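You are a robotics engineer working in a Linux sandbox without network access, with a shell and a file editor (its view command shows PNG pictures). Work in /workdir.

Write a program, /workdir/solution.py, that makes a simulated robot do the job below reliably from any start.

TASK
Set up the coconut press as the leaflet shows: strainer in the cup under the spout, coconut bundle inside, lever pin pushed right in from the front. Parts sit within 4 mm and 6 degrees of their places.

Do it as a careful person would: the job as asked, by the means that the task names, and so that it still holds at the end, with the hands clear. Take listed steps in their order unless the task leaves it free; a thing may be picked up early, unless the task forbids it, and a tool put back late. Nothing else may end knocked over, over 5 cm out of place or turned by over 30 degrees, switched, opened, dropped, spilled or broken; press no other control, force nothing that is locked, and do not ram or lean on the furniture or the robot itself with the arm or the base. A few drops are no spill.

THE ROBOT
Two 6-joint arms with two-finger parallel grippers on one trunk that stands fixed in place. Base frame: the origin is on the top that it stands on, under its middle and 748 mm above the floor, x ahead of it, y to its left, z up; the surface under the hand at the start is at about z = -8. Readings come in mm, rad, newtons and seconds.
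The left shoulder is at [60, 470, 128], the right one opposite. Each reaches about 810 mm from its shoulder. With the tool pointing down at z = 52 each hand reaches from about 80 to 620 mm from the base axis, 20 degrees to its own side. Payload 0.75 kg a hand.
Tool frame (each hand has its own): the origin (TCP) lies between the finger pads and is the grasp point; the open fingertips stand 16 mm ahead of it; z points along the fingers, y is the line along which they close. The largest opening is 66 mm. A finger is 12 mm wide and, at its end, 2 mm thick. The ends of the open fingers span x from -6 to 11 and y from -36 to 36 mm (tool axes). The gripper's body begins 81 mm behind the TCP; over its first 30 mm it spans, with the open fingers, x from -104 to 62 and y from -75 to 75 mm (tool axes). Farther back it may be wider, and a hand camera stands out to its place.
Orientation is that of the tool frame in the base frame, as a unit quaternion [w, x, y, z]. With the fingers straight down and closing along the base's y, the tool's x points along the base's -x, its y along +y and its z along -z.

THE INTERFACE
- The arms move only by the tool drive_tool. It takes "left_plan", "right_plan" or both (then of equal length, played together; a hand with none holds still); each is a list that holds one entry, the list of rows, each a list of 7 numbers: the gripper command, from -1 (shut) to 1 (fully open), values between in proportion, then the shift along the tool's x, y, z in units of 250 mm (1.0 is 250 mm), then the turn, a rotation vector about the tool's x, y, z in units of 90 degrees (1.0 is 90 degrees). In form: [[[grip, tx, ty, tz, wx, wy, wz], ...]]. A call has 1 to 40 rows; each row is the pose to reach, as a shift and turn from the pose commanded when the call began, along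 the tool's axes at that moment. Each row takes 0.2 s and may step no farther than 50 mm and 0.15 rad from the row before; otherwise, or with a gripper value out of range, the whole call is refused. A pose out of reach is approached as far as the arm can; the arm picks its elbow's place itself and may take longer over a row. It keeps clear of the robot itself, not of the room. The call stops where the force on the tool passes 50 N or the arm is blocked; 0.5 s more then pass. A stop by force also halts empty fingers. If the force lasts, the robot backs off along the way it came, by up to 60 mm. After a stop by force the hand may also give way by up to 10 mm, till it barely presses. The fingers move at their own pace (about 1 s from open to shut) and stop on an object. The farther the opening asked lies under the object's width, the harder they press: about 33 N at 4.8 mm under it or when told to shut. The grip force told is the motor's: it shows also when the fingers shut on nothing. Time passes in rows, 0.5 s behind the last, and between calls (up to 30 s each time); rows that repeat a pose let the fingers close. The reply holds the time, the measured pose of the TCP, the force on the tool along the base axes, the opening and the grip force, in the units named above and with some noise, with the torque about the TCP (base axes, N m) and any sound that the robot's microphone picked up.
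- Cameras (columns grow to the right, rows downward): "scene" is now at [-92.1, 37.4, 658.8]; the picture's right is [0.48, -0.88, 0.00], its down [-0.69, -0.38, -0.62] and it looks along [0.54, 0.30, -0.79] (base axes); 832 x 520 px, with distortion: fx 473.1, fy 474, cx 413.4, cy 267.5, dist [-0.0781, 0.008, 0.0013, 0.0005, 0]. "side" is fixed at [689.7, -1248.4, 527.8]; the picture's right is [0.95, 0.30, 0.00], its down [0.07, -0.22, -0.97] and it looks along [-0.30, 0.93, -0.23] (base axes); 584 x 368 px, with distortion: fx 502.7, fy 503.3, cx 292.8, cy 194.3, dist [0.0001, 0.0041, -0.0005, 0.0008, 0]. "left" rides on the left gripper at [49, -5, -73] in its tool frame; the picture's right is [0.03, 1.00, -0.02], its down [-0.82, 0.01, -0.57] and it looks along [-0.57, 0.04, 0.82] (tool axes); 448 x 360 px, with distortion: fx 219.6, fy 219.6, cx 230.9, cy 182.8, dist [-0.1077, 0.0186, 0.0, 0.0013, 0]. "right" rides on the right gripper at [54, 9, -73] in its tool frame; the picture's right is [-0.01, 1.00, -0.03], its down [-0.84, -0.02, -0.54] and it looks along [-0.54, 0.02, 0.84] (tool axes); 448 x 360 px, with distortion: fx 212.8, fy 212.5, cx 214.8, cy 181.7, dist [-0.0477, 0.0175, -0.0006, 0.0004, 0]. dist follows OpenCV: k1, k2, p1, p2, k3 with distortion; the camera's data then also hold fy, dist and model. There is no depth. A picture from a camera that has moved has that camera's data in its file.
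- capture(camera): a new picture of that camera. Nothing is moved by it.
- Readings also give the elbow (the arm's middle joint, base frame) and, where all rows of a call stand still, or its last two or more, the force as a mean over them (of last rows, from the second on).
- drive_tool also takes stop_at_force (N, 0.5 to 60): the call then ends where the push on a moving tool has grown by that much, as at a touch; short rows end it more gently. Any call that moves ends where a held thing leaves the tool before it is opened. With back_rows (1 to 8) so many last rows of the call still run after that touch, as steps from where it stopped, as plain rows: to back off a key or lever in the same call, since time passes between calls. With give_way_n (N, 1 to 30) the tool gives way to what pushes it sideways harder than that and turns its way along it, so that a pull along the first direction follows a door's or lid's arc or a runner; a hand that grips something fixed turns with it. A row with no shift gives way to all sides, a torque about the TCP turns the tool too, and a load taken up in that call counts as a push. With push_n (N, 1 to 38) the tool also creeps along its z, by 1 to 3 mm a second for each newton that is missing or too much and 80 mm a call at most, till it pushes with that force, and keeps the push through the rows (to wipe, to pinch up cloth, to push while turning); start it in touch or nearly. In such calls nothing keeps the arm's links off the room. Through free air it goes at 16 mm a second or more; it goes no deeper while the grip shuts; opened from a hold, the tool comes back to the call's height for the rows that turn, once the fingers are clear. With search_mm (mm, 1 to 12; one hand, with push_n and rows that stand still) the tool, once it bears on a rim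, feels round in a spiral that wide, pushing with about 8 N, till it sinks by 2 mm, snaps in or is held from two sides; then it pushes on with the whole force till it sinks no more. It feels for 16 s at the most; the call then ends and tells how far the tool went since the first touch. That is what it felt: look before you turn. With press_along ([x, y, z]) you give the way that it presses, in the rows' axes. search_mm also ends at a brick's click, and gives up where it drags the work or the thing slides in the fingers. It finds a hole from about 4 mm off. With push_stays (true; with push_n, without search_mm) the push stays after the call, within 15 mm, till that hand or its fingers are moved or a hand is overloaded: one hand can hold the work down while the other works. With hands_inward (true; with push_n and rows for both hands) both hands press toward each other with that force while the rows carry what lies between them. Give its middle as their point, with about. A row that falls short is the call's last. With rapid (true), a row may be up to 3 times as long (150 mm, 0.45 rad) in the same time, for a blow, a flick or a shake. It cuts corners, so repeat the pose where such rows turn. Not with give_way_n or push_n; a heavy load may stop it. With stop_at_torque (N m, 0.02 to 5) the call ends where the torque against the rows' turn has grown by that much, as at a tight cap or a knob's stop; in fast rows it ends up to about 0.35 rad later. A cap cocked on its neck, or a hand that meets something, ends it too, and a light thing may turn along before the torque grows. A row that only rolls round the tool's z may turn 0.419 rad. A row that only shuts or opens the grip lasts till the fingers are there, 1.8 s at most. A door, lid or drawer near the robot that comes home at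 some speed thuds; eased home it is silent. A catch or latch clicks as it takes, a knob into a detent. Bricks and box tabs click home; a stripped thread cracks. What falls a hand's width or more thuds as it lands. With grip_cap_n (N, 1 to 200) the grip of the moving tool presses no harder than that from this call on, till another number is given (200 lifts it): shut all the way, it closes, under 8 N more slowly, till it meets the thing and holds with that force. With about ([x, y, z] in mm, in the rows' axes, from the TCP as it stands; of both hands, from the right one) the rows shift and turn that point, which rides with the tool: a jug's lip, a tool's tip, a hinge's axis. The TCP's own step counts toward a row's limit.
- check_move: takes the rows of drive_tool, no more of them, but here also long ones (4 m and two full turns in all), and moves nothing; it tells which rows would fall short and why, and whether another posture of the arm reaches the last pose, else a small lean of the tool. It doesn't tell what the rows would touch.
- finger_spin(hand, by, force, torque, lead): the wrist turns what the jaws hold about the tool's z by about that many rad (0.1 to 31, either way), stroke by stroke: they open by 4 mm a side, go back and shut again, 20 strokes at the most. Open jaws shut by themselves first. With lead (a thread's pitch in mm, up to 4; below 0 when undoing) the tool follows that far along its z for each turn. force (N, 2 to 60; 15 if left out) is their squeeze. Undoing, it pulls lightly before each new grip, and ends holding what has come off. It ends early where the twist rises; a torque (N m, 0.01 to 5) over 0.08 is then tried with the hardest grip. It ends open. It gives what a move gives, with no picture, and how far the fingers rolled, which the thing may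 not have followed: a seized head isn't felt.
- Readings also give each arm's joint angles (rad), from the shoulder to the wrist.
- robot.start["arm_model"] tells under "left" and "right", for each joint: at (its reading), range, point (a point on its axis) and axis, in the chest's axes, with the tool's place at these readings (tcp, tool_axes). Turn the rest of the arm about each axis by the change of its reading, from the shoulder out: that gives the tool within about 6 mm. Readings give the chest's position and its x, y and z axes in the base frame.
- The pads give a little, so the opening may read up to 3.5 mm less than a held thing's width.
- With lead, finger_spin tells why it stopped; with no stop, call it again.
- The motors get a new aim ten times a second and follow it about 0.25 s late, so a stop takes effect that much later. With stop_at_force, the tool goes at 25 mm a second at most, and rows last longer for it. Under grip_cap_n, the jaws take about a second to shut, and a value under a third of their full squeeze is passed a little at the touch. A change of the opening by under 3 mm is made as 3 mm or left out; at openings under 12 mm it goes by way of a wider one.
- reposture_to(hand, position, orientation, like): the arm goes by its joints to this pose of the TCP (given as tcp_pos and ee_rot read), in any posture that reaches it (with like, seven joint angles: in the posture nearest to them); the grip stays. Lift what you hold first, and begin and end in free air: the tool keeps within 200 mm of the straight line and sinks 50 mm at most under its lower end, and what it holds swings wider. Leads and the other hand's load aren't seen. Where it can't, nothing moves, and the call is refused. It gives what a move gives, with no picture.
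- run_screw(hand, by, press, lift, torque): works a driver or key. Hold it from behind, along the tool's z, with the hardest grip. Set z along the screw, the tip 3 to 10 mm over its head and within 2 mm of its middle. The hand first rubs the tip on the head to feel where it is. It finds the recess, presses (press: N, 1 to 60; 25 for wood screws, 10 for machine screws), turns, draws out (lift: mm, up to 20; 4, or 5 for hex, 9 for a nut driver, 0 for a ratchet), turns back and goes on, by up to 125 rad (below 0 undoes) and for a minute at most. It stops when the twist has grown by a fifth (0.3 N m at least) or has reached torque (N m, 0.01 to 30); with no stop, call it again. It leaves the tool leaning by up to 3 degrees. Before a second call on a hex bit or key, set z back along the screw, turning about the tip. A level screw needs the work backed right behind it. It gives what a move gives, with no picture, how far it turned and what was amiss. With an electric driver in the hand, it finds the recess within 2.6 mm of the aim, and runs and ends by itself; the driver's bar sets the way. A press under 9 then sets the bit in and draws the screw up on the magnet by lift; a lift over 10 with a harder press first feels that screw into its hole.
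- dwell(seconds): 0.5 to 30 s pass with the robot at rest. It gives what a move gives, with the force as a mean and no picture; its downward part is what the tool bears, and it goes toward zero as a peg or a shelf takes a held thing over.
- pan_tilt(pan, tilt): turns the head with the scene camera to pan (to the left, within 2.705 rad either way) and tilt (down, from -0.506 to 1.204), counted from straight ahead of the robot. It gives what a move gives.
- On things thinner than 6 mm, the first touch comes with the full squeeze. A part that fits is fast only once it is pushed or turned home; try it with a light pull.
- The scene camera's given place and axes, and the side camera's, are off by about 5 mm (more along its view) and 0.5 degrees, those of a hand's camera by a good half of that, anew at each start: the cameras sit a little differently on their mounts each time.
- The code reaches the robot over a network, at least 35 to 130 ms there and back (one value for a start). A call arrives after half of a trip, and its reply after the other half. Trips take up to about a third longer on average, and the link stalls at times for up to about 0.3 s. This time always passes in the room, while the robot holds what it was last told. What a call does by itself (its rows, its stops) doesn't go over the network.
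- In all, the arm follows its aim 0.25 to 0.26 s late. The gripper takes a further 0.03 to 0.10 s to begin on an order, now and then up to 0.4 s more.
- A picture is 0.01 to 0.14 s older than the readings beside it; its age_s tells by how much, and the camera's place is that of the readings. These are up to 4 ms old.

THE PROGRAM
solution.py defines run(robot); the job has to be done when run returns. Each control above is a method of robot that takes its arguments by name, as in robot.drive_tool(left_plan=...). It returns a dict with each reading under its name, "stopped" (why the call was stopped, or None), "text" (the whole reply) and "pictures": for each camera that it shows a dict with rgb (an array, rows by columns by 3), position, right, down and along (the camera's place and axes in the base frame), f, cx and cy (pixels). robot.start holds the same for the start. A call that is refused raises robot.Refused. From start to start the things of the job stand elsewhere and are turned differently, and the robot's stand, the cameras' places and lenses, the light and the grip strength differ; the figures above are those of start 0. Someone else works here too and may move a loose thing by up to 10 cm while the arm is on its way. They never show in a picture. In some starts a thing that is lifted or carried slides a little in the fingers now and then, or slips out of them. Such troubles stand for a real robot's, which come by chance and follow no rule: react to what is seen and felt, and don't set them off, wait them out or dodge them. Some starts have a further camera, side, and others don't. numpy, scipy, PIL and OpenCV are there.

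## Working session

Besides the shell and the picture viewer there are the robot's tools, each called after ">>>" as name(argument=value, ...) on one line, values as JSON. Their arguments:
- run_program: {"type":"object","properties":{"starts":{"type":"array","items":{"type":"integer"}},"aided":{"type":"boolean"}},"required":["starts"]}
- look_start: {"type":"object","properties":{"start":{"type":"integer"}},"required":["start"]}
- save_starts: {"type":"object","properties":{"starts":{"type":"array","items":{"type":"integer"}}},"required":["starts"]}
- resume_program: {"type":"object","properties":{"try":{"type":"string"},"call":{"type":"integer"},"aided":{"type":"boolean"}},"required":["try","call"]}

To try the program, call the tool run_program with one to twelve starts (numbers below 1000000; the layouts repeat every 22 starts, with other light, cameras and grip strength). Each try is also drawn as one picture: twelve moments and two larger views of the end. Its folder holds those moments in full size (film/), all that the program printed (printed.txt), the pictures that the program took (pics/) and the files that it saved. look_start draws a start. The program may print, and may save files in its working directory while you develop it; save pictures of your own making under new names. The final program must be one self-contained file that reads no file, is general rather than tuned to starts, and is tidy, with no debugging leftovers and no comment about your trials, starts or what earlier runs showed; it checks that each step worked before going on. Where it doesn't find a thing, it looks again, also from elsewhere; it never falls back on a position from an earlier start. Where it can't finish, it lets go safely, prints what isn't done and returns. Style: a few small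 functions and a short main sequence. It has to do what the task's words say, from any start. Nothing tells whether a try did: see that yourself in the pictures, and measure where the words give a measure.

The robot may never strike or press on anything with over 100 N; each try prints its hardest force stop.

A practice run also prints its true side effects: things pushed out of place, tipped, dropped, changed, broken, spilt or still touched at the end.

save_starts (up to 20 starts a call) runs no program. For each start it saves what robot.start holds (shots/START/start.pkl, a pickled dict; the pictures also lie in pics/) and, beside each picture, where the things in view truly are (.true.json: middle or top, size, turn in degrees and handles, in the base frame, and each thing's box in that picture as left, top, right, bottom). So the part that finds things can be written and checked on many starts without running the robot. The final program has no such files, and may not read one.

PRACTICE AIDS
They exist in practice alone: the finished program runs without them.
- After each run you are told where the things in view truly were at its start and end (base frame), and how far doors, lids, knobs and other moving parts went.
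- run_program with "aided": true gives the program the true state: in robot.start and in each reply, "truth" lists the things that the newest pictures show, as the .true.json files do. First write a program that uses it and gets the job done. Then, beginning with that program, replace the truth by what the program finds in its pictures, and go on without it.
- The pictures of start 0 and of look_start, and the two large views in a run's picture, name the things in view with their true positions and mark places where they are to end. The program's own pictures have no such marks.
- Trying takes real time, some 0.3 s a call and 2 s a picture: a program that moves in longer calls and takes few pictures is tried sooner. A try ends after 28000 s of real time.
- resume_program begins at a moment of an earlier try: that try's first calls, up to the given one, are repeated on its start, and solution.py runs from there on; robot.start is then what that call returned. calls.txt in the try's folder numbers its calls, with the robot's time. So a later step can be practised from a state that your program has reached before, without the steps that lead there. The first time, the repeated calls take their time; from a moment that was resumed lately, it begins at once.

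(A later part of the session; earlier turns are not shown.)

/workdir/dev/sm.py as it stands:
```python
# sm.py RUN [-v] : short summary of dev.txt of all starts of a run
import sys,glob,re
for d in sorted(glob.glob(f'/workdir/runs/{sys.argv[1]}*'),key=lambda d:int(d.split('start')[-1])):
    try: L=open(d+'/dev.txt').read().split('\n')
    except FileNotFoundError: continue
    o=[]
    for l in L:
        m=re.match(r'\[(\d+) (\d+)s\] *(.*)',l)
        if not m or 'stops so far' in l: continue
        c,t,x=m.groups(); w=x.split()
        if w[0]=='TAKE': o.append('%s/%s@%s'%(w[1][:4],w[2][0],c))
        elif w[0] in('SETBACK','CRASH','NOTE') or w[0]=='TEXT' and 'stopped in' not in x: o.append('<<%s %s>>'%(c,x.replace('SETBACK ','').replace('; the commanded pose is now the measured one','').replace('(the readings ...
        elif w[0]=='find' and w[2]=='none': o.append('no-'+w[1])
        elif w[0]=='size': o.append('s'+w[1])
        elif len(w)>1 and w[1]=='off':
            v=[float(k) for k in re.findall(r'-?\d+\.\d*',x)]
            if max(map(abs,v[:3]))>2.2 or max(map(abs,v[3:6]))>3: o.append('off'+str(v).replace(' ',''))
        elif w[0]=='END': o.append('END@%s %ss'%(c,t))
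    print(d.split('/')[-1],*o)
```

```bash
cd /workdir; python dev/sm.py 032; grep -h TRUE runs/032*/dev.txt
```

```text
032_start145 s1.012 cup/l@35 <<38 cup is not where it should be>> cup/l@54 stra/l@94 pan/l@130 disc/r@171 disc/l@219 slee/l@267 bund/l@302 off[-2.4,-2.9,0.1,-0.0,-0.0,-0.0] plun/l@407 leve/l@453 leve/l@490 pin/r@542 END@606 146s <<608 NOTE OK worst 1.5 plunger>>
032_start156 s0.959 cup/l@36 stra/l@66 pan/l@106 disc/l@138 slee/l@180 bund/l@224 plun/l@263 leve/l@300 pin/r@355 END@419 103s <<421 NOTE OK worst 1.4 plunger>>
032_start157 s1.048 cup/l@35 stra/l@77 pan/l@118 disc/l@160 slee/l@198 bund/l@238 <<241 bundle is not where it should be>> bund/l@260 off[-1.4,-3.6,-0.1,-0.0,-0.0,0.0] plun/l@332 <<349 left arm was stopped: stopped in row 4 (left hand): held thing left tool>> <<355 plunger is not in fingers>> plun/l@372 leve/l@424 leve/l@468 off[-0.0,2.8,-0.0,-0.0,0.0,-1.0] pin/r@524 pin/r@573 END@636 151s <<638 NOTE OK worst 3.1 bundle>>
032_start159 s0.999 cup/l@35 <<38 cup is not where it should be>> cup/l@53 stra/l@89 pan/l@127 disc/l@173 slee/r@210 slee/l@249 bund/l@289 plun/l@351 leve/l@388 <<401 left arm was stopped: stopped in row 7 (left hand): held thing left tool>> <<408 lever is not in fingers>> leve/l@424 pin/r@475 END@532 151s <<534 NOTE OK worst 1.9 lever>>
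032_start160 s0.922 cup/l@35 stra/l@73 pan/l@113 disc/l@148 slee/l@190 bund/l@226 off[2.6,-0.5,0.0,0.0,-0.0,-0.0] plun/l@292 leve/l@338 pin/r@401 off[-2.3,1.4,-0.1,0.1,-1.9,-0.9] END@457 110s <<459 NOTE OK worst 3.2 bundle>>
032_start164 s1.055 cup/l@35 stra/l@68 pan/l@103 disc/l@142 slee/r@178 slee/l@217 bund/l@262 <<299 NOTE peck bundle>> off[3.1,-2.0,-0.2,0.0,0.0,-0.0] plun/l@343 <<346 plunger is not where it should be>> plun/l@362 leve/l@402 <<440 NOTE peck lever>> pin/r@474 END@542 145s <<544 NOTE OK worst 3.8 bundle>>
032_start165 s0.925 cup/l@35 stra/l@67 pan/l@105 disc/l@143 slee/l@178 bund/l@218 off[2.9,-0.7,-0.5,0.0,0.0,-0.0] plun/l@274 leve/l@319 pin/r@376 END@432 109s <<434 NOTE OK worst 2.3 bundle>>
[608 146s] TRUE cup(0.2,-0.1,-0.3) stra(-0.8,-0.2,-0.6) pan(-0.6,-0.0,-0.1 y3) disc(0.2,0.6,-0.1) slee(0.3,-0.4,0.0) bund(-0.7,-0.5,0.6) plun(1.3,-0.3,0.7) leve(-0.4,-0.1,-0.7 y1) pin(0.1,0.6,0.3 y-0)
[421 103s] TRUE cup(-0.3,-0.8,-0.7) stra(-0.3,0.2,0.3) pan(0.5,-0.3,0.5 y1) disc(0.3,0.9,0.5) slee(0.3,0.9,0.2) bund(-0.6,-1.2,0.5) plun(0.3,0.9,1.1) leve(-0.4,0.6,-0.1 y0) pin(-0.5,0.3,-0.1 y-1)
[638 151s] TRUE cup(0.4,-0.3,-0.0) stra(0.3,0.7,-0.2) pan(-0.2,-0.1,0.2 y-0) disc(0.9,-0.7,0.3) slee(-0.3,1.1,0.2) bund(-0.9,-2.9,-0.0) plun(-1.3,1.0,0.5) leve(-1.0,-0.3,-0.4 y-1) pin(0.1,-0.7,-0.4 y-1)
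[534 151s] TRUE cup(0.4,0.6,-0.4) stra(0.4,0.6,-0.4) pan(0.6,-0.0,0.6 y-0) disc(0.7,-0.7,0.6) slee(-0.3,-0.5,0.1) bund(-0.3,-0.5,0.6) plun(-0.4,-1.5,0.4) leve(-0.4,-1.8,-0.4 y1) pin(-0.7,-0.0,-0.4 y1)
[459 110s] TRUE cup(0.7,0.8,0.1) stra(0.7,0.8,-0.2) pan(0.3,0.3,0.3 y-1) disc(1.1,-1.2,0.2) slee(-1.0,-0.3,-0.0) bund(3.1,-1.0,0.1) plun(-0.9,-1.3,0.4) leve(-0.4,-1.9,-0.3 y-1) pin(-0.1,-0.7,-0.3 y-1)
[544 145s] TRUE cup(0.1,0.2,-0.2) stra(0.1,1.2,-0.5) pan(-0.3,-0.3,-0.4 y-0) disc(-1.3,-0.9,-0.3) slee(-0.3,-0.8,0.4) bund(2.8,-2.6,0.2) plun(0.7,-1.7,0.4) leve(0.0,-0.4,-0.8 y-0) pin(0.5,0.9,0.2 y2)
[434 109s] TRUE cup(0.1,0.6,0.1) stra(0.1,0.6,-0.2) pan(0.7,0.2,0.3 y-0) disc(0.3,0.5,0.2) slee(-0.8,-0.4,-0.0) bund(2.3,0.3,0.1) plun(-1.8,-0.3,0.4) leve(-0.2,0.4,-0.3 y-0) pin(0.0,-0.3,-0.3 y-0)
```

```bash
cd /workdir; wc -l src/*.py; ls runs | tail -20; cat dev/build.sh; cat dev/hook.py
```

```text
  160 src/a_geometry.py
   73 src/b_things.py
   63 src/c_arm.py
  185 src/d_views.py
   63 src/e_fit.py
  175 src/f_find.py
  137 src/g_hand.py
  124 src/h_plan.py
  243 src/i_bench.py
  180 src/j_task.py
  271 src/k_job.py
 1674 total
027_start133
027_start134
027_start135
028_start130
029_start133
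030_start131
031_start136
031_start137
031_start138
031_start139
031_start141
031_start142
031_start143
032_start145
032_start156
032_start157
032_start159
032_start160
032_start164
032_start165
#!/bin/bash
# [STOP=part] build.sh [state.pkl] : solution.py with the dev hook; with a state file, for resume_program
cd /workdir; cat src/*.py dev/hook.py > solution.py
[ -n "$1" ] && printf '\ndef survey(g): _S["calls"]=_restore(g,pickle.load(open("%s","rb")))\n' "$(realpath $1)" >> solution.py
[ -n "$STOP" ] && printf '\n_wrap(globals(),"advance",None,lambda g,n:n=="%s" and 1/0)\n' $STOP >> solution.py
[ -n "$EXTRA" ] && cat $EXTRA >> solution.py
python -m py_compile solution.py


# ======== development hook (not part of the final program)
import pickle,time,traceback,sys
np.set_printoptions(precision=1,suppress=True,linewidth=200)
_S={'rig':None,'n':0,'calls':0,'t0':time.process_time()}; _log=open('dev.txt','w'); _pk=open('fits.pkl','wb')
def dbg(*a):
    g=_S['rig']; print('[%d %.0fs]'%(_S['calls'],time.process_time()-_S['t0']),*a,file=_log,flush=True)
def _name(t): return next((k for k,v in SHAPES.items() if v is t.solids),'tips' if isinstance(t.solids[0],Block) else 'whole')
def _flat(t): return [(_name(x),t.pose@x.pose,x.size) for x in t.solids] if _name(t)=='whole' else [(_name(t),t.pose,t.size)]
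def _wrap(obj,key,after=None,before=None):
    old=obj[key] if isinstance(obj,dict) else getattr(obj,key)
    def new(*a,**k):
        if before: before(*a,**k)
        r=old(*a,**k)
        if after: after(r,*a,**k)
        return r
    obj.__setitem__(key,new) if isinstance(obj,dict) else setattr(obj,key,new)
def _fit(r,thing,views,spread,others=(),pivot=None):
    if _name(thing)=='tips': return
    pv=thing.pose if pivot is None else pivot
    if len(views)<7:
        _S['n']+=1; pickle.dump((_S['n'],_flat(thing),_flat(r[0]),r[1],spread,pv,[x for o in others if isinstance(o,Thing) and _name(o) in SHAPES for x in _flat(o)],[(v.camera,v.picture,v.pose,[(h.side,h.frames(j+h.offsets),w) for h,j,w in v.arms]) for v in views]),_pk); _pk.flush()
        dbg('  fit#%d'%_S['n'],_name(thing),'%.2f'%r[1],step_between(pv,r[0].pose@inv(thing.pose)@pv))
_wrap(globals(),'track',_fit); _wrap(globals(),'fit',lambda r,*a:len(a)==6 and _fit(r,*a[:5]))
_wrap(View,'__init__',lambda r,v,c,p,j:setattr(v,'picture',dict(p)))
_wrap(Rig,'__init__',lambda r,g,robot:_S.update(rig=g))
_wrap(Calibration,'solve',lambda r,c,t:dbg('calibration %.2f px, table %.1f'%(r,c.table),len(c.points)))
def _pv(v): return (v.camera,v.picture,v.pose,[(h.side,h.frames(j+h.offsets),w) for h,j,w in v.arms])
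_wrap(globals(),'confirm',lambda r,g,n,*a:dbg('find',n,*((r.thing.place,'yaw %.0f tilt %.0f sup %.2f like %.2f'%(heading(r.thing.pose[:,0]),tilt_of(r.thing.pose),r.support,r.likeness)) if r.thing else ('none',))))
_wrap(Rig,'sweep',lambda r,g,V,area=AREA:pickle.dump((_S.get('name'),_S.get('last'),area,[_pv(v) for v in V],_state(g)),open('sweep_%d.pkl'%_S['calls'],'wb')))
_wrap(globals(),'search',None,lambda g,n:_S.update(name=n,last=g.last_seen[n].pose if n in g.last_seen else None))
_wrap(globals(),'survey',lambda r,g:dbg('size %.3f'%g.size,[h.tip_error[:3,3] for h in g.hands.values()]))
_wrap(globals(),'advance',None,lambda g,n:_save(g,n))
_wrap(globals(),'take',None,lambda g,n,m:dbg('TAKE',n,m.hand.side,'effort %.1f'%m.effort,'seat' if m.goal.on_press else m.goal.pose[:2,3],'tilt %.0f'%(180-tilt_of(t:=g.things[n].pose@m.twist@m.grip)),m.hand.joints_at(t).round()))
_wrap(globals(),'put',lambda r,g,h,goal:goal.on_press and dbg(n:=_S['put'],'off',step_between(seat_of(g,n),min((g.things[n].pose@(turn(z=a) if n in ROUND else turn(x=a if n=='pin' else a//180*180) if n in('pin','lever') else np.eye(4)) for a in range(360)),key=lambda p:abs(p-seat_of(g,n))[:3,:3].sum()))),lambda g,h,goal:_S.update(put=h.holds))
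_wrap(Hand,'shut',lambda r,h,f:dbg('  shut',h.width,h.rig.reading[h.side+'_gripper_force']))
_wrap(Hand,'nudge',lambda r,h,t:_S.setdefault('e',[]).append('%.0f,%.0f,%.0f'%tuple(10*(h.tool-t)[:3,3])))
_wrap(Hand,'settle',lambda r,h,t,*a,**k:dbg('  settle',len(_S.pop('e',[])),(h.tool-t)[:3,3]))
_wrap(Hand,'creep',lambda r,h,t,*a,**k:dbg('  creep %.1f'%r,*_S.pop('e',[]),'F',np.array(h.rig.reading[h.side+'_wrist_force']).round()))
_wrap(Insertion,'ease_in',lambda r,i,a:r or dbg('NOTE peck',i.name))
_wrap(globals(),'let_go',None,lambda g,h:h.holds=='bundle' and dbg('bundle tool x',h.tool[:3,0]))
_wrap(globals(),'check_load',lambda r,g,h:h.holds=='bundle' and _tb(g,h.held))
_wrap(globals(),'check_part',lambda r,g,n,*a:n=='bundle' and _tb(g,g.things[n]))
def _tb(g,b):
    if 'truth' in _S: T=_S['truth']; dbg('  TB',T['coconut bundle']['centre'],'tilt',T['coconut bundle'].get('tilt'),'sleeve',T['pierced sleeve']['centre'],'mine',carry(b.frame,[0,0,20]),carry(g.things['sleeve'].frame,[0,0,37.5]))
_wrap(globals(),'search',lambda r,g,n:'truth' in _S and dbg('truth',{k:v for k,v in _S['truth'].get(_N[n],{}).items() if k in('centre','yaw','tilt')}))
_wrap(Setback,'__init__',lambda r,e,*a:dbg('SETBACK',*a))
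def _state(g):
    c=g.calibration; pk=lambda T:{k:(t.pose,t.size,None if k in SHAPES else [x.hull for x in t.solids]) for k,t in T.items()}
    return dict(cal=(c.values,c.mounts,c.points),tints=g.table_tints,clutter=[t.hull for t in g.clutter],things=pk(g.things),last=pk(g.last_seen),loads={k:h.load.pose for k,h in g.hands.items() if h.load},
        hands={k:{a:getattr(h,a) for a in('aim','bias','extra_play','grip','tip_error','holds')} for k,h in g.hands.items()},calls=_S['calls'])
def _save(g,tag): pickle.dump(_state(g),open('state_%d.pkl'%_S['calls'],'wb'))
def _restore(g,d):
    c=g.calibration; c.values,c.mounts,c.points=d['cal']; g.table_tints=d['tints']; g.clutter=[Thing([Block(h)]) for h in d.get('clutter',[])]
    g.things,g.last_seen=[{k:Thing(SHAPES[k] if h is None else [Block(x) for x in (h if isinstance(h,list) else [h])],p,s) for k,(p,s,h) in d.get(key,{}).items()} for key in('things','last')]
    for k,v in d['hands'].items(): g.hands[k].__dict__.update(v)
    for k,p in d.get('loads',{}).items(): g.hands[k].load=Thing(SHAPES[g.hands[k].holds],p,g.size)
    return d['calls']
class _Count:
    def __init__(s,r): s._r=r
    def __getattr__(s,k):
        f=getattr(s._r,k)
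        if k in('start','Refused'): return f
        def g(**kw):
            _S['calls']+=1; r=f(**kw)
            for l in r.get('text','').split('\n'):
                if k=='drive_tool' and not l.startswith(('t:','left','right','chest','head')) and l.strip() and 'stops so far' not in l: dbg('  TEXT',l[:250])
            if r.get('truth') and k=='capture':
                for t in r['truth']: _S.setdefault('truth',{})[t['name']]=t
            return r
        return g
_N=dict(zip(PARTS,['milk cup','milk strainer','spouted pan','drain disc','pierced sleeve','coconut bundle','plunger','press lever','pivot pin']))
def _verdict(g):
    T=_S['truth']; s=max(T['press lever']['size'])/286; P=g.things['press']
    nom=dict(cup=(-98.3,0,46),strainer=(-98.3,0,70),pan=(-21,0,103),disc=(0,0,102),sleeve=(0,0,133.5),bundle=(0,0,128),plunger=(0,0,175.2),lever=(-22.2,0,218),pin=(100.3,-8,218))
    off={k:carry(inv(P.pose),T[_N[k]]['centre'])-np.multiply(v,s) for k,v in nom.items() if _N[k] in T}
    ok=[k for k in off if norm(off[k])<9]; ref=np.mean([off[k] for k in ('cup','pan','pin','sleeve') if k in ok] or [[0,0,0]],0)
    yaw={k:(T[_N[k]]['yaw']-heading(P.pose[:,0])+180)%360-180 for k in ('pan','lever','pin') if k in off}
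    dbg('TRUE',*['%s(%.1f,%.1f,%.1f%s%s)'%(k[:4],*(v-ref),' y%.0f'%yaw[k] if k in yaw else '',' t%.0f'%T[_N[k]]['tilt'] if T[_N[k]].get('tilt') and k!='pin' else '') for k,v in off.items()])
    bad=[k for k in nom if k not in off or norm(off[k]-ref)>4 or abs(yaw.get(k,0))>6 or (k!='pin' and T[_N[k]].get('tilt',0)>6)]
    dbg('NOTE','BAD '+' '.join(bad) if bad else 'OK','worst %.1f %s'%max((norm(v-ref),k) for k,v in off.items()))
_run=run
def run(robot):
    try: _run(_Count(robot))
    except Exception: dbg('CRASH',' | '.join(l.strip() for l in traceback.format_exc().split('\n') if l.strip() and not set(l.strip())<=set('~^') and 'old(' not in l and 'File' not in l)[-400:])
    g=_S['rig']; dbg('END'); _save(g,'end')
    if 'truth' in _S and 'press' in g.things: g.gaze(g.things['press'].place); _verdict(g)
```

```bash
cd /workdir; cat src/a_geometry.py src/b_things.py src/c_arm.py src/d_views.py
```

```text
import functools
import itertools
from typing import NamedTuple

import cv2
import numpy as np
from scipy import ndimage, sparse
from scipy.sparse.csgraph import connected_components
from scipy.spatial import ConvexHull
from scipy.spatial.transform import Rotation

inv, norm = np.linalg.inv, np.linalg.norm
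RANDOM = np.random.default_rng(0)
UP = np.array([0, 0, 1.0])


# ---------------------------------------------------------------- poses and solids (mm, degrees)

def shift(x=0.0, y=0.0, z=0.0):
    pose = np.eye(4)
    pose[:3, 3] = x, y, z
    return pose


def turn(x=0.0, y=0.0, z=0.0):
    """The rotation by a rotation vector."""
    pose = np.eye(4)
    pose[:3, :3] = cv2.Rodrigues(np.radians([x, y, z], dtype=float))[0]
    return pose


def turn_of(pose):
    return Rotation.from_matrix(pose[:3, :3]).as_rotvec(degrees=True)


def nudged(pose, step):
    """The pose shifted by step[:3] and turned by step[3:6], along its own axes."""
    return pose @ shift(*step[:3]) @ turn(*step[3:6])


def step_between(start, end):
    relative = inv(start) @ end
    return np.r_[relative[:3, 3], turn_of(relative)]


def carry(pose, points):
    return np.asarray(points, float) @ pose[:3, :3].T + pose[:3, 3]


def unit(vectors):
    return vectors / (norm(vectors, axis=-1, keepdims=True) + 1e-12)


def heading(vector):
    return np.degrees(np.arctan2(vector[1], vector[0]))


def tilt_of(pose):
    return np.degrees(np.arccos(np.clip(pose[2, 2], -1, 1)))


class Lathe:
    """A solid of revolution about the z axis of `at`; its (r, z) outline runs anticlockwise."""

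    def __init__(self, outline, at=np.eye(4)):
        self.at, self.back = at, inv(at)
        self.corners = np.array(outline, float)
        self.sides = np.roll(self.corners, -1, 0) - self.corners
        self.normals = unit(self.sides[:, ::-1] * [1, -1])
        (_, self.low), (self.radius, self.high) = self.corners.min(0), self.corners.max(0)
        self.bore = min(r for r, z in outline if z == self.high)
        self.floor = max([z for r, z in outline if r < self.bore], default=-np.inf)
        angles = np.radians(np.arange(0, 360, 15))
        self.hull = carry(at, [(r * np.cos(a), r * np.sin(a), z) for r, z in outline for a in angles])

    def distance(self, points):
        """Signed distance to the enclosing cylinder, less the bore that is open at its top."""
        p = carry(self.back, points)
        r, z = np.hypot(p[..., 0], p[..., 1]), p[..., 2]
        out, over = r - self.radius, np.maximum(z - self.high, self.low - z)
        whole = np.where((out > 0) & (over > 0), np.hypot(out, over), np.maximum(out, over))
        return np.maximum(whole, np.minimum(self.bore - r, z - self.floor))

    def hides(self, points, eye):
        p = carry(self.back, points)[:, None]
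        ray = carry(self.back, eye) - p
        (r, z), (dr, dz) = self.corners.T, self.sides.T + [[0], [1e-3]]
        base, slope = r * dz + (p[..., 2] - z) * dr, ray[..., 2] * dr
        a = dz ** 2 * (ray[..., :2] ** 2).sum(-1) - slope ** 2 + 1e-12
        b = dz ** 2 * (ray * p)[..., :2].sum(-1) - base * slope
        square = b * b - a * (dz ** 2 * (p[..., :2] ** 2).sum(-1) - base ** 2)
        t = (np.sqrt(np.abs(square)) * [[[1]], [[-1]]] - b) / a
        hit = p + t[..., None] * ray
        along = (np.hypot(hit[..., 0], hit[..., 1]) - r) * dr + (hit[..., 2] - z) * dz
        on_side = (along > 0) & (along < dr ** 2 + dz ** 2) & ((base + slope * t) * dz > 0)
        return ((square >= 0) & (t > 0) & (t < 1) & on_side).any((0, 2))

    def edges(self, eye, pitch):
        """Rims and silhouettes: points, tangents and outward directions."""
        eye = carry(self.back, eye)
        rows = []
        before = np.roll(self.normals, 1, 0)
        for (r, z), side, normal, last in zip(self.corners, self.sides, self.normals, before):
            if r > 0:
                angles = np.linspace(0, 2 * np.pi, max(12, int(2 * np.pi * r / pitch)), endpoint=False)
                sight = np.c_[eye[0] * np.cos(angles) + eye[1] * np.sin(angles) - r, eye[2] - z + 0 * angles]
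                shown = (normal @ last < 0.85) | ((sight @ normal) * (sight @ last) < 0)
                rows += [(a, r, z, 0, 0, 1, *unit(normal + last)) for a in angles[shown]]
            facing = (normal[0] * r + normal[1] * (z - eye[2])) / (normal[0] * norm(eye[:2]) + 1e-9)
            if normal[0] > 0 and abs(facing) < 1:
                count = int(norm(side) / pitch + 0.5)
                for sign, k in itertools.product((1, -1), range(count)):
                    angle = np.arctan2(eye[1], eye[0]) + sign * np.arccos(facing)
                    rows.append((angle, *((r, z) + side * (k + 0.5) / count), *unit(side), 0, *normal))
        a, r, z, t_r, t_z, t_round, n_r, n_z = np.reshape(rows, (-1, 8)).T
        c, s = np.cos(a), np.sin(a)
        tangents = np.c_[t_r * c - t_round * s, t_r * s + t_round * c, t_z]
        axes = self.at[:3, :3].T
        return carry(self.at, np.c_[r * c, r * s, z]), tangents @ axes, np.c_[n_r * c, n_r * s, n_z] @ axes


class Block:
    """The convex hull of some corners."""

    def __init__(self, corners):
        self.hull = np.array(corners, float)
        shell = ConvexHull(self.hull)
        normals = shell.equations[:, :3]
        self.planes = np.unique(shell.equations.round(6), axis=0)
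        self.creases = [(*self.hull[np.delete(shell.simplices[i], k)], unit(normals[i] + normals[j]))
                        for i, row in enumerate(shell.neighbors) for k, j in enumerate(row)
                        if i < j and normals[i] @ normals[j] < 0.85]

    def heights(self, points):
        return points @ self.planes[:, :3].T + self.planes[:, 3]

    def distance(self, points):
        return self.heights(points).max(-1)

    def hides(self, points, eye):
        near = self.heights(points)
        drop = near - self.heights(eye) + 1e-12
        enter = np.where(drop > 0, near / drop, 0).max(1)
        leave = np.where(drop < 0, near / drop, 1).min(1)
        return enter < leave

    def edges(self, eye, pitch):
        rows = []
        for a, b, outward in self.creases:
            count = int(norm(b - a) / pitch)
            rows += [(a + (b - a) * (k + 0.5) / count, unit(b - a), outward) for k in range(count)]
        return np.reshape(rows, (-1, 3, 3)).transpose(1, 0, 2)


def box(xs, ys, zs):
    return Block(list(itertools.product(xs, ys, zs)))


def rod(radius, low, high, at=np.eye(4)):
    return Lathe([(0, low), (radius, low), (radius, high), (0, high)], at)


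# ---------------------------------------------------------------- the press and its parts, at nominal size

def marking(radius, at):
    return Lathe([(0, 0), (radius, 0), (0, 0.05)], at)


def hexagon(radius, xs):
    return Block([(x, radius * np.cos(a), radius * np.sin(a)) for x in xs for a in np.radians(range(0, 360, 60))])


SHAPES = {
    "press": [box((-145, 140), (-59.7, 59.7), (0, 21.5)), box((82.3, 132.2), (-11.7, 11.7), (21.5, 174)),
              Lathe([(28.1, 22), (31.3, 22), (31.3, 28.2), (28.1, 28.2)], shift(-98.3)),
              Lathe([(0, 22), (41, 22), (35.7, 28), (35.7, 70), (53.1, 84.3), (53.1, 99.2), (48.9, 99.2), (48.9, 92), (0, 92)]),
              box((105, 132.2), (-11.7, 11.7), (174, 204)), box((121.2, 132.2), (-11.7, 11.7), (204, 226)),
              *[box((82.3, 132.2), (11.7 * k, 17.7 * k), (133.7, 232.8)) for k in (1, -1)],
              *[marking(4.5, shift(100.3, 17.8 * k, 218) @ turn(x=-90 * k)) for k in (1, -1)],
              *[marking(4.3, shift(x, y, 22.2)) for x in (-132.7, 127.7) for y in (-48, 48)]],
    "cup": [Lathe([(0, 0), (26.2, 0), (29.85, 48), (27.5, 48), (23.6, 3.7), (0, 3.7)])],
    "strainer": [Lathe([(0, 0), (23.6, 0), (26, 12), (29.85, 12), (29.85, 24), (26.9, 24), (20, 2), (0, 2)])],
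    "pan": [Lathe([(0, 0), (46.15, 0), (46.15, 22), (43.5, 22), (43.5, 4), (0, 4)]), rod(4, 4, 10.5),
            box((-88, -45), (-8, 8), (0, 4)), *[box((-88, -45), (7.5 * k, 9.7 * k), (0, 13)) for k in (1, -1)]],
    "disc": [Lathe([(4.7, 0), (28.75, 1), (28.75, 11), (4.7, 11.5)])],
    "sleeve": [Lathe([(30.3, 0), (32.7, 0.3), (32.7, 74.6), (30.3, 74.6)])],
    "bundle": [Lathe([(0, 0), (17, 0), (22.7, 1.5), (25.3, 3.8), (26.8, 7), (27.6, 14), (27, 24), (25.6, 31.5), (24, 34.6),
                      (21.5, 36.7), (14, 38.8), (0, 39.5)]), marking(6.1, shift(z=40.3)), marking(8.1, shift(z=40.2))],
    "plunger": [Lathe([(0, 0), (28.6, 0.7), (28.6, 19.6), (0, 19.6)]), rod(15.8, 19.6, 54.8)],
    "lever": [box((60, 210), (-11, 11), (-13.8, 13.8)), rod(8.6, -75, 60, turn(y=90)),
              *[marking(4.6, shift(190, 11 * k) @ turn(x=-90 * k)) for k in (1, -1)]],
    "pin": [hexagon(11, (-11.3, 13)), Lathe([(0, 13), (3.3, 13), (3.3, 54), (2, 58), (0, 58)], turn(y=90))],
    "bottle": [Lathe([(0, 0), (30, 0), (30, 135), (24, 158), (13, 176), (13, 180), (15, 180), (15, 202), (0, 202)])],
}
OVERHEAD = np.array([300.0, 200, 20000])


class Thing:
    """Some solids at a pose and a size."""

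    def __init__(self, solids, pose=np.eye(4), size=1.0):
        self.solids, self.pose, self.size = solids, pose, size
        self.frame = pose @ np.diag([size, size, size, 1])
        self.back = inv(self.frame)
        self.hull = carry(self.frame, np.vstack([solid.hull for solid in solids]))
        self.bounds = self.hull.min(0), self.hull.max(0)

    @property
    def place(self):
        return self.pose[:3, 3]

    def wires(self):
        """Close points along all of its edges."""
        eye = carry(self.back, OVERHEAD)
        return np.vstack([self.hull, *[carry(self.frame, solid.edges(eye, 5)[0]) for solid in self.solids]])

    def at(self, pose, growth=0.0):
        return Thing(self.solids, pose, self.size * (1 + growth))

    def distance(self, points):
        local = carry(self.back, points)
        return self.size * np.min([solid.distance(local) for solid in self.solids], 0)

    def hides(self, points, eye):
        return ~unhidden(carry(self.back, points), carry(self.back, eye), self.solids)

    def edges(self, eye, pitch):
        """The edges that the thing doesn't hide itself."""
        eye = carry(self.back, eye)
        points, tangents, outward = np.concatenate([solid.edges(eye, pitch) for solid in self.solids], 1)
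        seen = unhidden(points + 0.3 * outward, eye, self.solids)
        return carry(self.frame, points[seen]), *np.array([tangents[seen], outward[seen]]) @ self.pose[:3, :3].T


# ---------------------------------------------------------------- the arms' kinematics

SHOULDERS = {"left": np.array([60.0, 470, 128]), "right": np.array([60.0, -470, 128])}
UPPER_ARM, FOREARM, WRIST_TO_TCP, CRANK = 305.94, 300.0, 200.0, 11.31
JOINT_RANGE = np.array([[-170, -98, 36, -100, 18, -164], [170, 66, 172, 100, 121, 164]])
JOINT_SIGNS = {"left": np.array([-1, 1, 1, -1, 1, -1]), "right": np.ones(6)}


def pointing(yaw, pitch=0.0, roll=0.0):
    """Fingers down, the camera facing along `yaw`; with `pitch` the fingertips lean that way too."""
    return turn(z=yaw) @ turn(x=roll) @ turn(y=180 - pitch)


def links(side, joints):
    """The frames of the upper arm, the forearm and the tool, each with z along it."""
    waist, shoulder, elbow, roll, pitch, spin = joints
    upper = shift(*SHOULDERS[side]) @ turn(z=waist) @ turn(y=shoulder + CRANK)
    fore = upper @ shift(z=UPPER_ARM) @ turn(y=elbow - CRANK)
    return upper, fore, fore @ shift(z=FOREARM) @ turn(z=roll) @ turn(y=pitch) @ turn(z=spin) @ shift(z=WRIST_TO_TCP)


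def joints_for(side, tool):
    """The joint angles for a tool pose; the arm is stretched straight if that is too far."""
    wrist = tool[:3, 3] - WRIST_TO_TCP * tool[:3, 2] - SHOULDERS[side]
    bend = np.arccos(np.clip((wrist @ wrist - UPPER_ARM ** 2 - FOREARM ** 2) / (2 * UPPER_ARM * FOREARM), -1, 1))
    lean = heading([wrist[2], norm(wrist[:2])]) - heading([UPPER_ARM + FOREARM * np.cos(bend), FOREARM * np.sin(bend)])
    waist, bend = heading(wrist), np.degrees(bend)
    m = (turn(z=waist) @ turn(y=lean + bend)).T @ tool
    return np.array([waist, lean - CRANK, bend + CRANK, heading(m[:, 2]), tilt_of(m), heading([-m[2, 0], m[2, 1]])])


def sag(joints):
    """How far the joints give under the arm's weight."""
    upper, fore = np.sin(np.radians([joints[1] + CRANK, joints[1] + joints[2]]))
    return np.array([0, 0.7 * upper + 0.55 * fore, 0.3 * fore, 0, 0, 0])


def play(joints):
    """How far the joints trail their aim for friction."""
    return np.array([0.12, 0.1 + 0.6 * abs(sag(joints)[1]), 0.38, 0.15, 0.15, 0.12])


def finger(sections):
    return Block([(x, y, z) for z, xs, ys in sections for x in xs for y in ys])


FINGERTIP = finger([(16, (-1.5, 8.4), (0, 1)), (-14, (-11.8, 14.1), (2.8, 15.7))])
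FINGER = finger([(16.5, (-3, 10), (-0.5, 2.5)), (-47, (-31, 32), (5, 28)), (-62, (-31, 32), (6, 30))])
PAD = np.array([3.5, 0, 11])
PALM = [box((-33, 33), (-75, 75), (-103, -64)), box((-27, 27), (-24, 24), (-140, -103)),
        box((-104, -52), (-23, 23), (-150, -96)), box((-60, -27), (-12, 12), (-145, -110)),
        box((33, 68), (-18, 18), (-95, -66))]
ARM = [(0, 40, 0, UPPER_ARM), (1, 25, 0, 150), (1, 48, 150, FOREARM + 10), (2, 42, -WRIST_TO_TCP, -150)]


def fingers(tool, width, shape=FINGER):
    return [Block(carry(tool, (shape.hull + [0, width / 2, 0]) * [1, sign, 1])) for sign in (1, -1)]


def arm_solids(frames):
    return [Thing(PALM, frames[2])] + [rod(*measures, frames[k]) for k, *measures in ARM]


# ---------------------------------------------------------------- pictures

class View:
    """One picture, with the pose that the robot tells for it and the calibrated pose."""

    def __init__(self, camera, picture, joints):
        self.camera, self.joints = camera, joints
        self.rgb = np.asarray(picture["rgb"])
        self.image = cv2.GaussianBlur(self.rgb.astype(np.float32), (0, 0), 0.6)
        self.focal = np.array([picture["f"], picture.get("fy", picture["f"])])
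        self.centre = np.array([picture["cx"], picture["cy"]])
        self.distortion = np.array(picture.get("dist", np.zeros(5)), float)
        self.told = shift(*picture["position"])
        self.told[:3, :3] = Rotation.from_matrix(np.c_[picture["right"], picture["down"], picture["along"]]).as_matrix()
        self.pose = self.told
        self.robot_solids = []

    @property
    def eye(self):
        return self.pose[:3, 3]

    def project(self, points):
        """Pixels of points, and whether they lie within the picture."""
        local = (points - self.eye) @ self.pose[:3, :3]
        depth = np.maximum(local[..., 2], 1)
        x, y = np.clip(local[..., 0] / depth, -2, 2), np.clip(local[..., 1] / depth, -2, 2)
        k1, k2, p1, p2, k3 = self.distortion
        rr = x * x + y * y
        gain = 1 + rr * (k1 + rr * (k2 + rr * k3)) + 2 * (p1 * y + p2 * x)
        pixels = np.stack([x * gain + p2 * rr, y * gain + p1 * rr], -1) * self.focal + self.centre
        framed = ((pixels > 2) & (pixels < np.array(self.rgb.shape[1::-1]) - 3)).all(-1)
        return pixels, framed & (depth > 1) & (rr < 2.5)

    def sees(self, points, others=()):
        seen = self.project(points)[1]
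        seen[seen] = unhidden(points[seen], self.eye, [*self.robot_solids, *others])
        return seen

    def sample(self, pixels, method=cv2.INTER_CUBIC):
        return cv2.remap(self.image, pixels.astype(np.float32), None, method, borderMode=cv2.BORDER_REPLICATE)

    def features(self):
        """SIFT features off the robot: their rays in the camera's axes, and their descriptors."""
        sift = cv2.SIFT_create(1500, contrastThreshold=0.008, enable_precise_upscale=True)
        keys, descriptors = sift.detectAndCompute(cv2.cvtColor(self.rgb, cv2.COLOR_RGB2GRAY), None)
        if not keys:
            return np.zeros((0, 3)), np.zeros((0, 128), np.float32)
        flat = (np.array([[key.pt] for key in keys]) - self.centre) / self.focal
        flat = cv2.undistortPointsIter(flat, np.eye(3), self.distortion, None, None, (3, 30, 1e-6))
        rays = np.c_[flat[:, 0], np.ones(len(keys))]
        far = carry(self.pose, rays * (700 if self.camera == "scene" else 120))
        keep = self.sees(far)
        return rays[keep], np.sqrt(descriptors / descriptors.sum(1, keepdims=True))[keep]


def unhidden(points, eye, solids):
    free = np.ones(len(points), bool)
    rays = unit(points - eye)
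    for solid in solids:
        middle = solid.hull.mean(0)
        near = free & (norm(np.cross(middle - eye, rays), axis=1) < norm(solid.hull - middle, axis=1).max())
        if near.any():
            free[near] = ~solid.hides(points[near], eye)
    return free


class Calibration:
    """The errors of the camera mounts, joints and arm bases, by bundle adjustment over some pictures."""

    FIRST = {"left": 0, "right": 15, "scene": 30}
    SPREAD = np.r_[np.tile(np.r_[[3] * 3, [0.3] * 3, 1.5, 1, 1, [3] * 3, 5, 5, 2], 2), 6, 6, 8, [0.5] * 12, 1000]

    def __init__(self):
        self.values, self.mounts = np.zeros(len(self.SPREAD)), {}
        self.views, self.features, self.pairs, self.points = [], [], [], np.zeros((0, 3))

    @property
    def table(self):
        return self.values[-1]

    def errors(self, camera, change=0.0):
        """Those of the mount, the joints and the base."""
        return np.split(self.values[self.FIRST[camera]:][:15] + change, [6, 12])

    def correct(self, view, change=0.0):
        mount, offsets, base = self.errors(view.camera, change)
        if view.joints is None:
            return nudged(view.told, mount)
        told = self.mounts.setdefault(view.camera, inv(links(view.camera, view.joints)[2]) @ view.told)
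        return shift(*base) @ links(view.camera, view.joints + offsets)[2] @ nudged(told, mount)

    def add(self, view):
        """Matches a picture's features with those of the earlier pictures."""
        rays, descriptors = view.features()
        firsts = np.cumsum([0] + [len(r) for r, _ in self.features])
        for other, (other_rays, other_descriptors), first in zip(self.views, self.features, firsts):
            if min(len(rays), len(other_rays)) < 20 or norm(view.eye - other.eye) < 15:
                continue
            unlike = 1 - descriptors @ other_descriptors.T
            best, two = unlike.argmin(1), np.partition(unlike, 1, axis=1)
            planes = np.cross(unit(rays) @ view.pose[:3, :3].T, unit(other_rays[best]) @ other.pose[:3, :3].T)
            mine = np.flatnonzero((two[:, 0] < 0.6 * two[:, 1]) & (unlike.argmin(0)[best] == np.arange(len(best)))
                                  & (abs(planes @ unit(view.eye - other.eye)) < 0.25))
            if len(mine) >= 12:
                agree = cv2.findEssentialMat(rays[mine, :2], other_rays[best[mine], :2], np.eye(3), threshold=0.005)[1]
                if agree is not None and agree.sum() >= 12:
                    mine = mine[agree.ravel() > 0]
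                    self.pairs += list(zip(firsts[-1] + mine, first + best[mine]))
        self.views.append(view)
        self.features.append((rays, descriptors))

    def tracks(self):
        """For each sighting of a feature seen thrice: its view, its point and its ray."""
        rays = np.vstack([r for r, _ in self.features])
        views = np.repeat(np.arange(len(self.views)), [len(r) for r, _ in self.features])
        graph = sparse.coo_matrix((np.ones(len(self.pairs)), tuple(np.transpose(self.pairs))), (len(rays),) * 2)
        labels = connected_components(graph, directed=False)[1]
        sightings = np.bincount(labels)
        distinct = np.bincount(np.unique(np.c_[labels, views], axis=0)[:, 0])
        keep = ((sightings >= 3) & (sightings == distinct))[labels]
        return views[keep], np.unique(labels[keep], return_inverse=True)[1], rays[keep]

    def solve(self, tolerances):
        """One Gauss-Newton step for each tolerance (pixels); returns the median error."""
        which, point, rays = self.tracks()
        per_point = sparse.csr_matrix((np.ones(len(point)), (point, np.arange(len(point)))))
        focal = np.array([view.focal[0] for view in self.views])[which]

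        def total(blocks):
            return (per_point @ blocks.reshape(len(point), -1)).reshape(-1, *blocks.shape[1:])

        weight = np.ones(len(point))
        for tolerance in tolerances:
            poses = np.array([view.pose for view in self.views])[which]
            axes, eyes = poses[:, :3, :3], poses[:, :3, 3]
            lines = axes @ unit(rays)[..., None]
            across = (np.eye(3) - lines * lines.mT) * weight[:, None, None]
            across += 1e-7 * np.eye(3) * weight[:, None, None]
            points = np.linalg.solve(total(across), total(across @ eyes[..., None]))[..., 0]
            local = ((points[point] - eyes)[:, None] @ axes)[:, 0]
            depth = np.maximum(local[:, 2], 30)
            error = (local[:, :2] / depth[:, None] - rays[:, :2]) * focal[:, None]
            trust = (local[:, 2] > 60) / (1 + (norm(error, axis=1) / tolerance) ** 2) / tolerance ** 2 + 1e-9
            weight = trust * (focal / depth) ** 2
            lens = (np.eye(2, 3) - rays[:, :2, None] * [0, 0, 1]) * np.sqrt(weight)[:, None, None]
            by_values = np.concatenate([-lens, np.cross(lens, local[:, None])], 2) @ self.slopes()[which]
            by_point = lens @ axes.mT
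            error = (error * np.sqrt(trust)[:, None])[..., None]
            self.step(points, by_values, error, total(by_point.mT @ by_point), total(by_point.mT @ by_values),
                      total(by_point.mT @ error), tolerance)
        miss = norm(error[..., 0], axis=1) / np.sqrt(trust)
        sure = np.linalg.eigvalsh(total(by_point.mT @ by_point))[:, 0] > 0.03
        self.points = points[sure & (per_point @ (miss > 1.2) == 0)]
        return np.median(miss)

    def slopes(self):
        """How each view's pose changes with the values (mm and radians, in its own axes)."""
        slopes = np.zeros((len(self.views), 6, len(self.values)))
        for slope, view in zip(slopes, self.views):
            for k, change in enumerate(np.eye(15) * 0.01, self.FIRST[view.camera]):
                slope[:, k] = step_between(view.pose, self.correct(view, change)) * 100
        slopes[:, 3:] *= np.pi / 180
        return slopes

    def step(self, points, by_values, error, point_point, point_values, point_error, tolerance):
        """Eliminates the points from the normal equations; those near the table's top are held level."""
        heights = points[abs(points[:, 2] + 5) < 30, 2]
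        if tolerance >= 1 and len(heights):
            self.values[-1] = np.median(heights)
        above = points[:, 2] - self.table
        level = (tolerance <= 1) * (abs(above) < 4) / (1 + above ** 2)
        point_point[:, 2, 2] += level
        point_values[:, 2, -1] -= level
        point_error[:, 2, 0] += level * above
        flat = by_values.reshape(-1, len(self.values))
        matrix = flat.T @ flat + np.diag(self.SPREAD ** -2.0)
        vector = flat.T @ error.ravel() + self.values / self.SPREAD ** 2
        matrix[-1, -1] += level.sum()
        vector[-1] -= level @ above
        share = point_values.mT @ inv(point_point + 1e-7 * np.eye(3))
        self.values -= np.linalg.solve(matrix - (share @ point_values).sum(0), vector - (share @ point_error).sum(0)[:, 0])
        for view in self.views:
            view.pose = self.correct(view)
```

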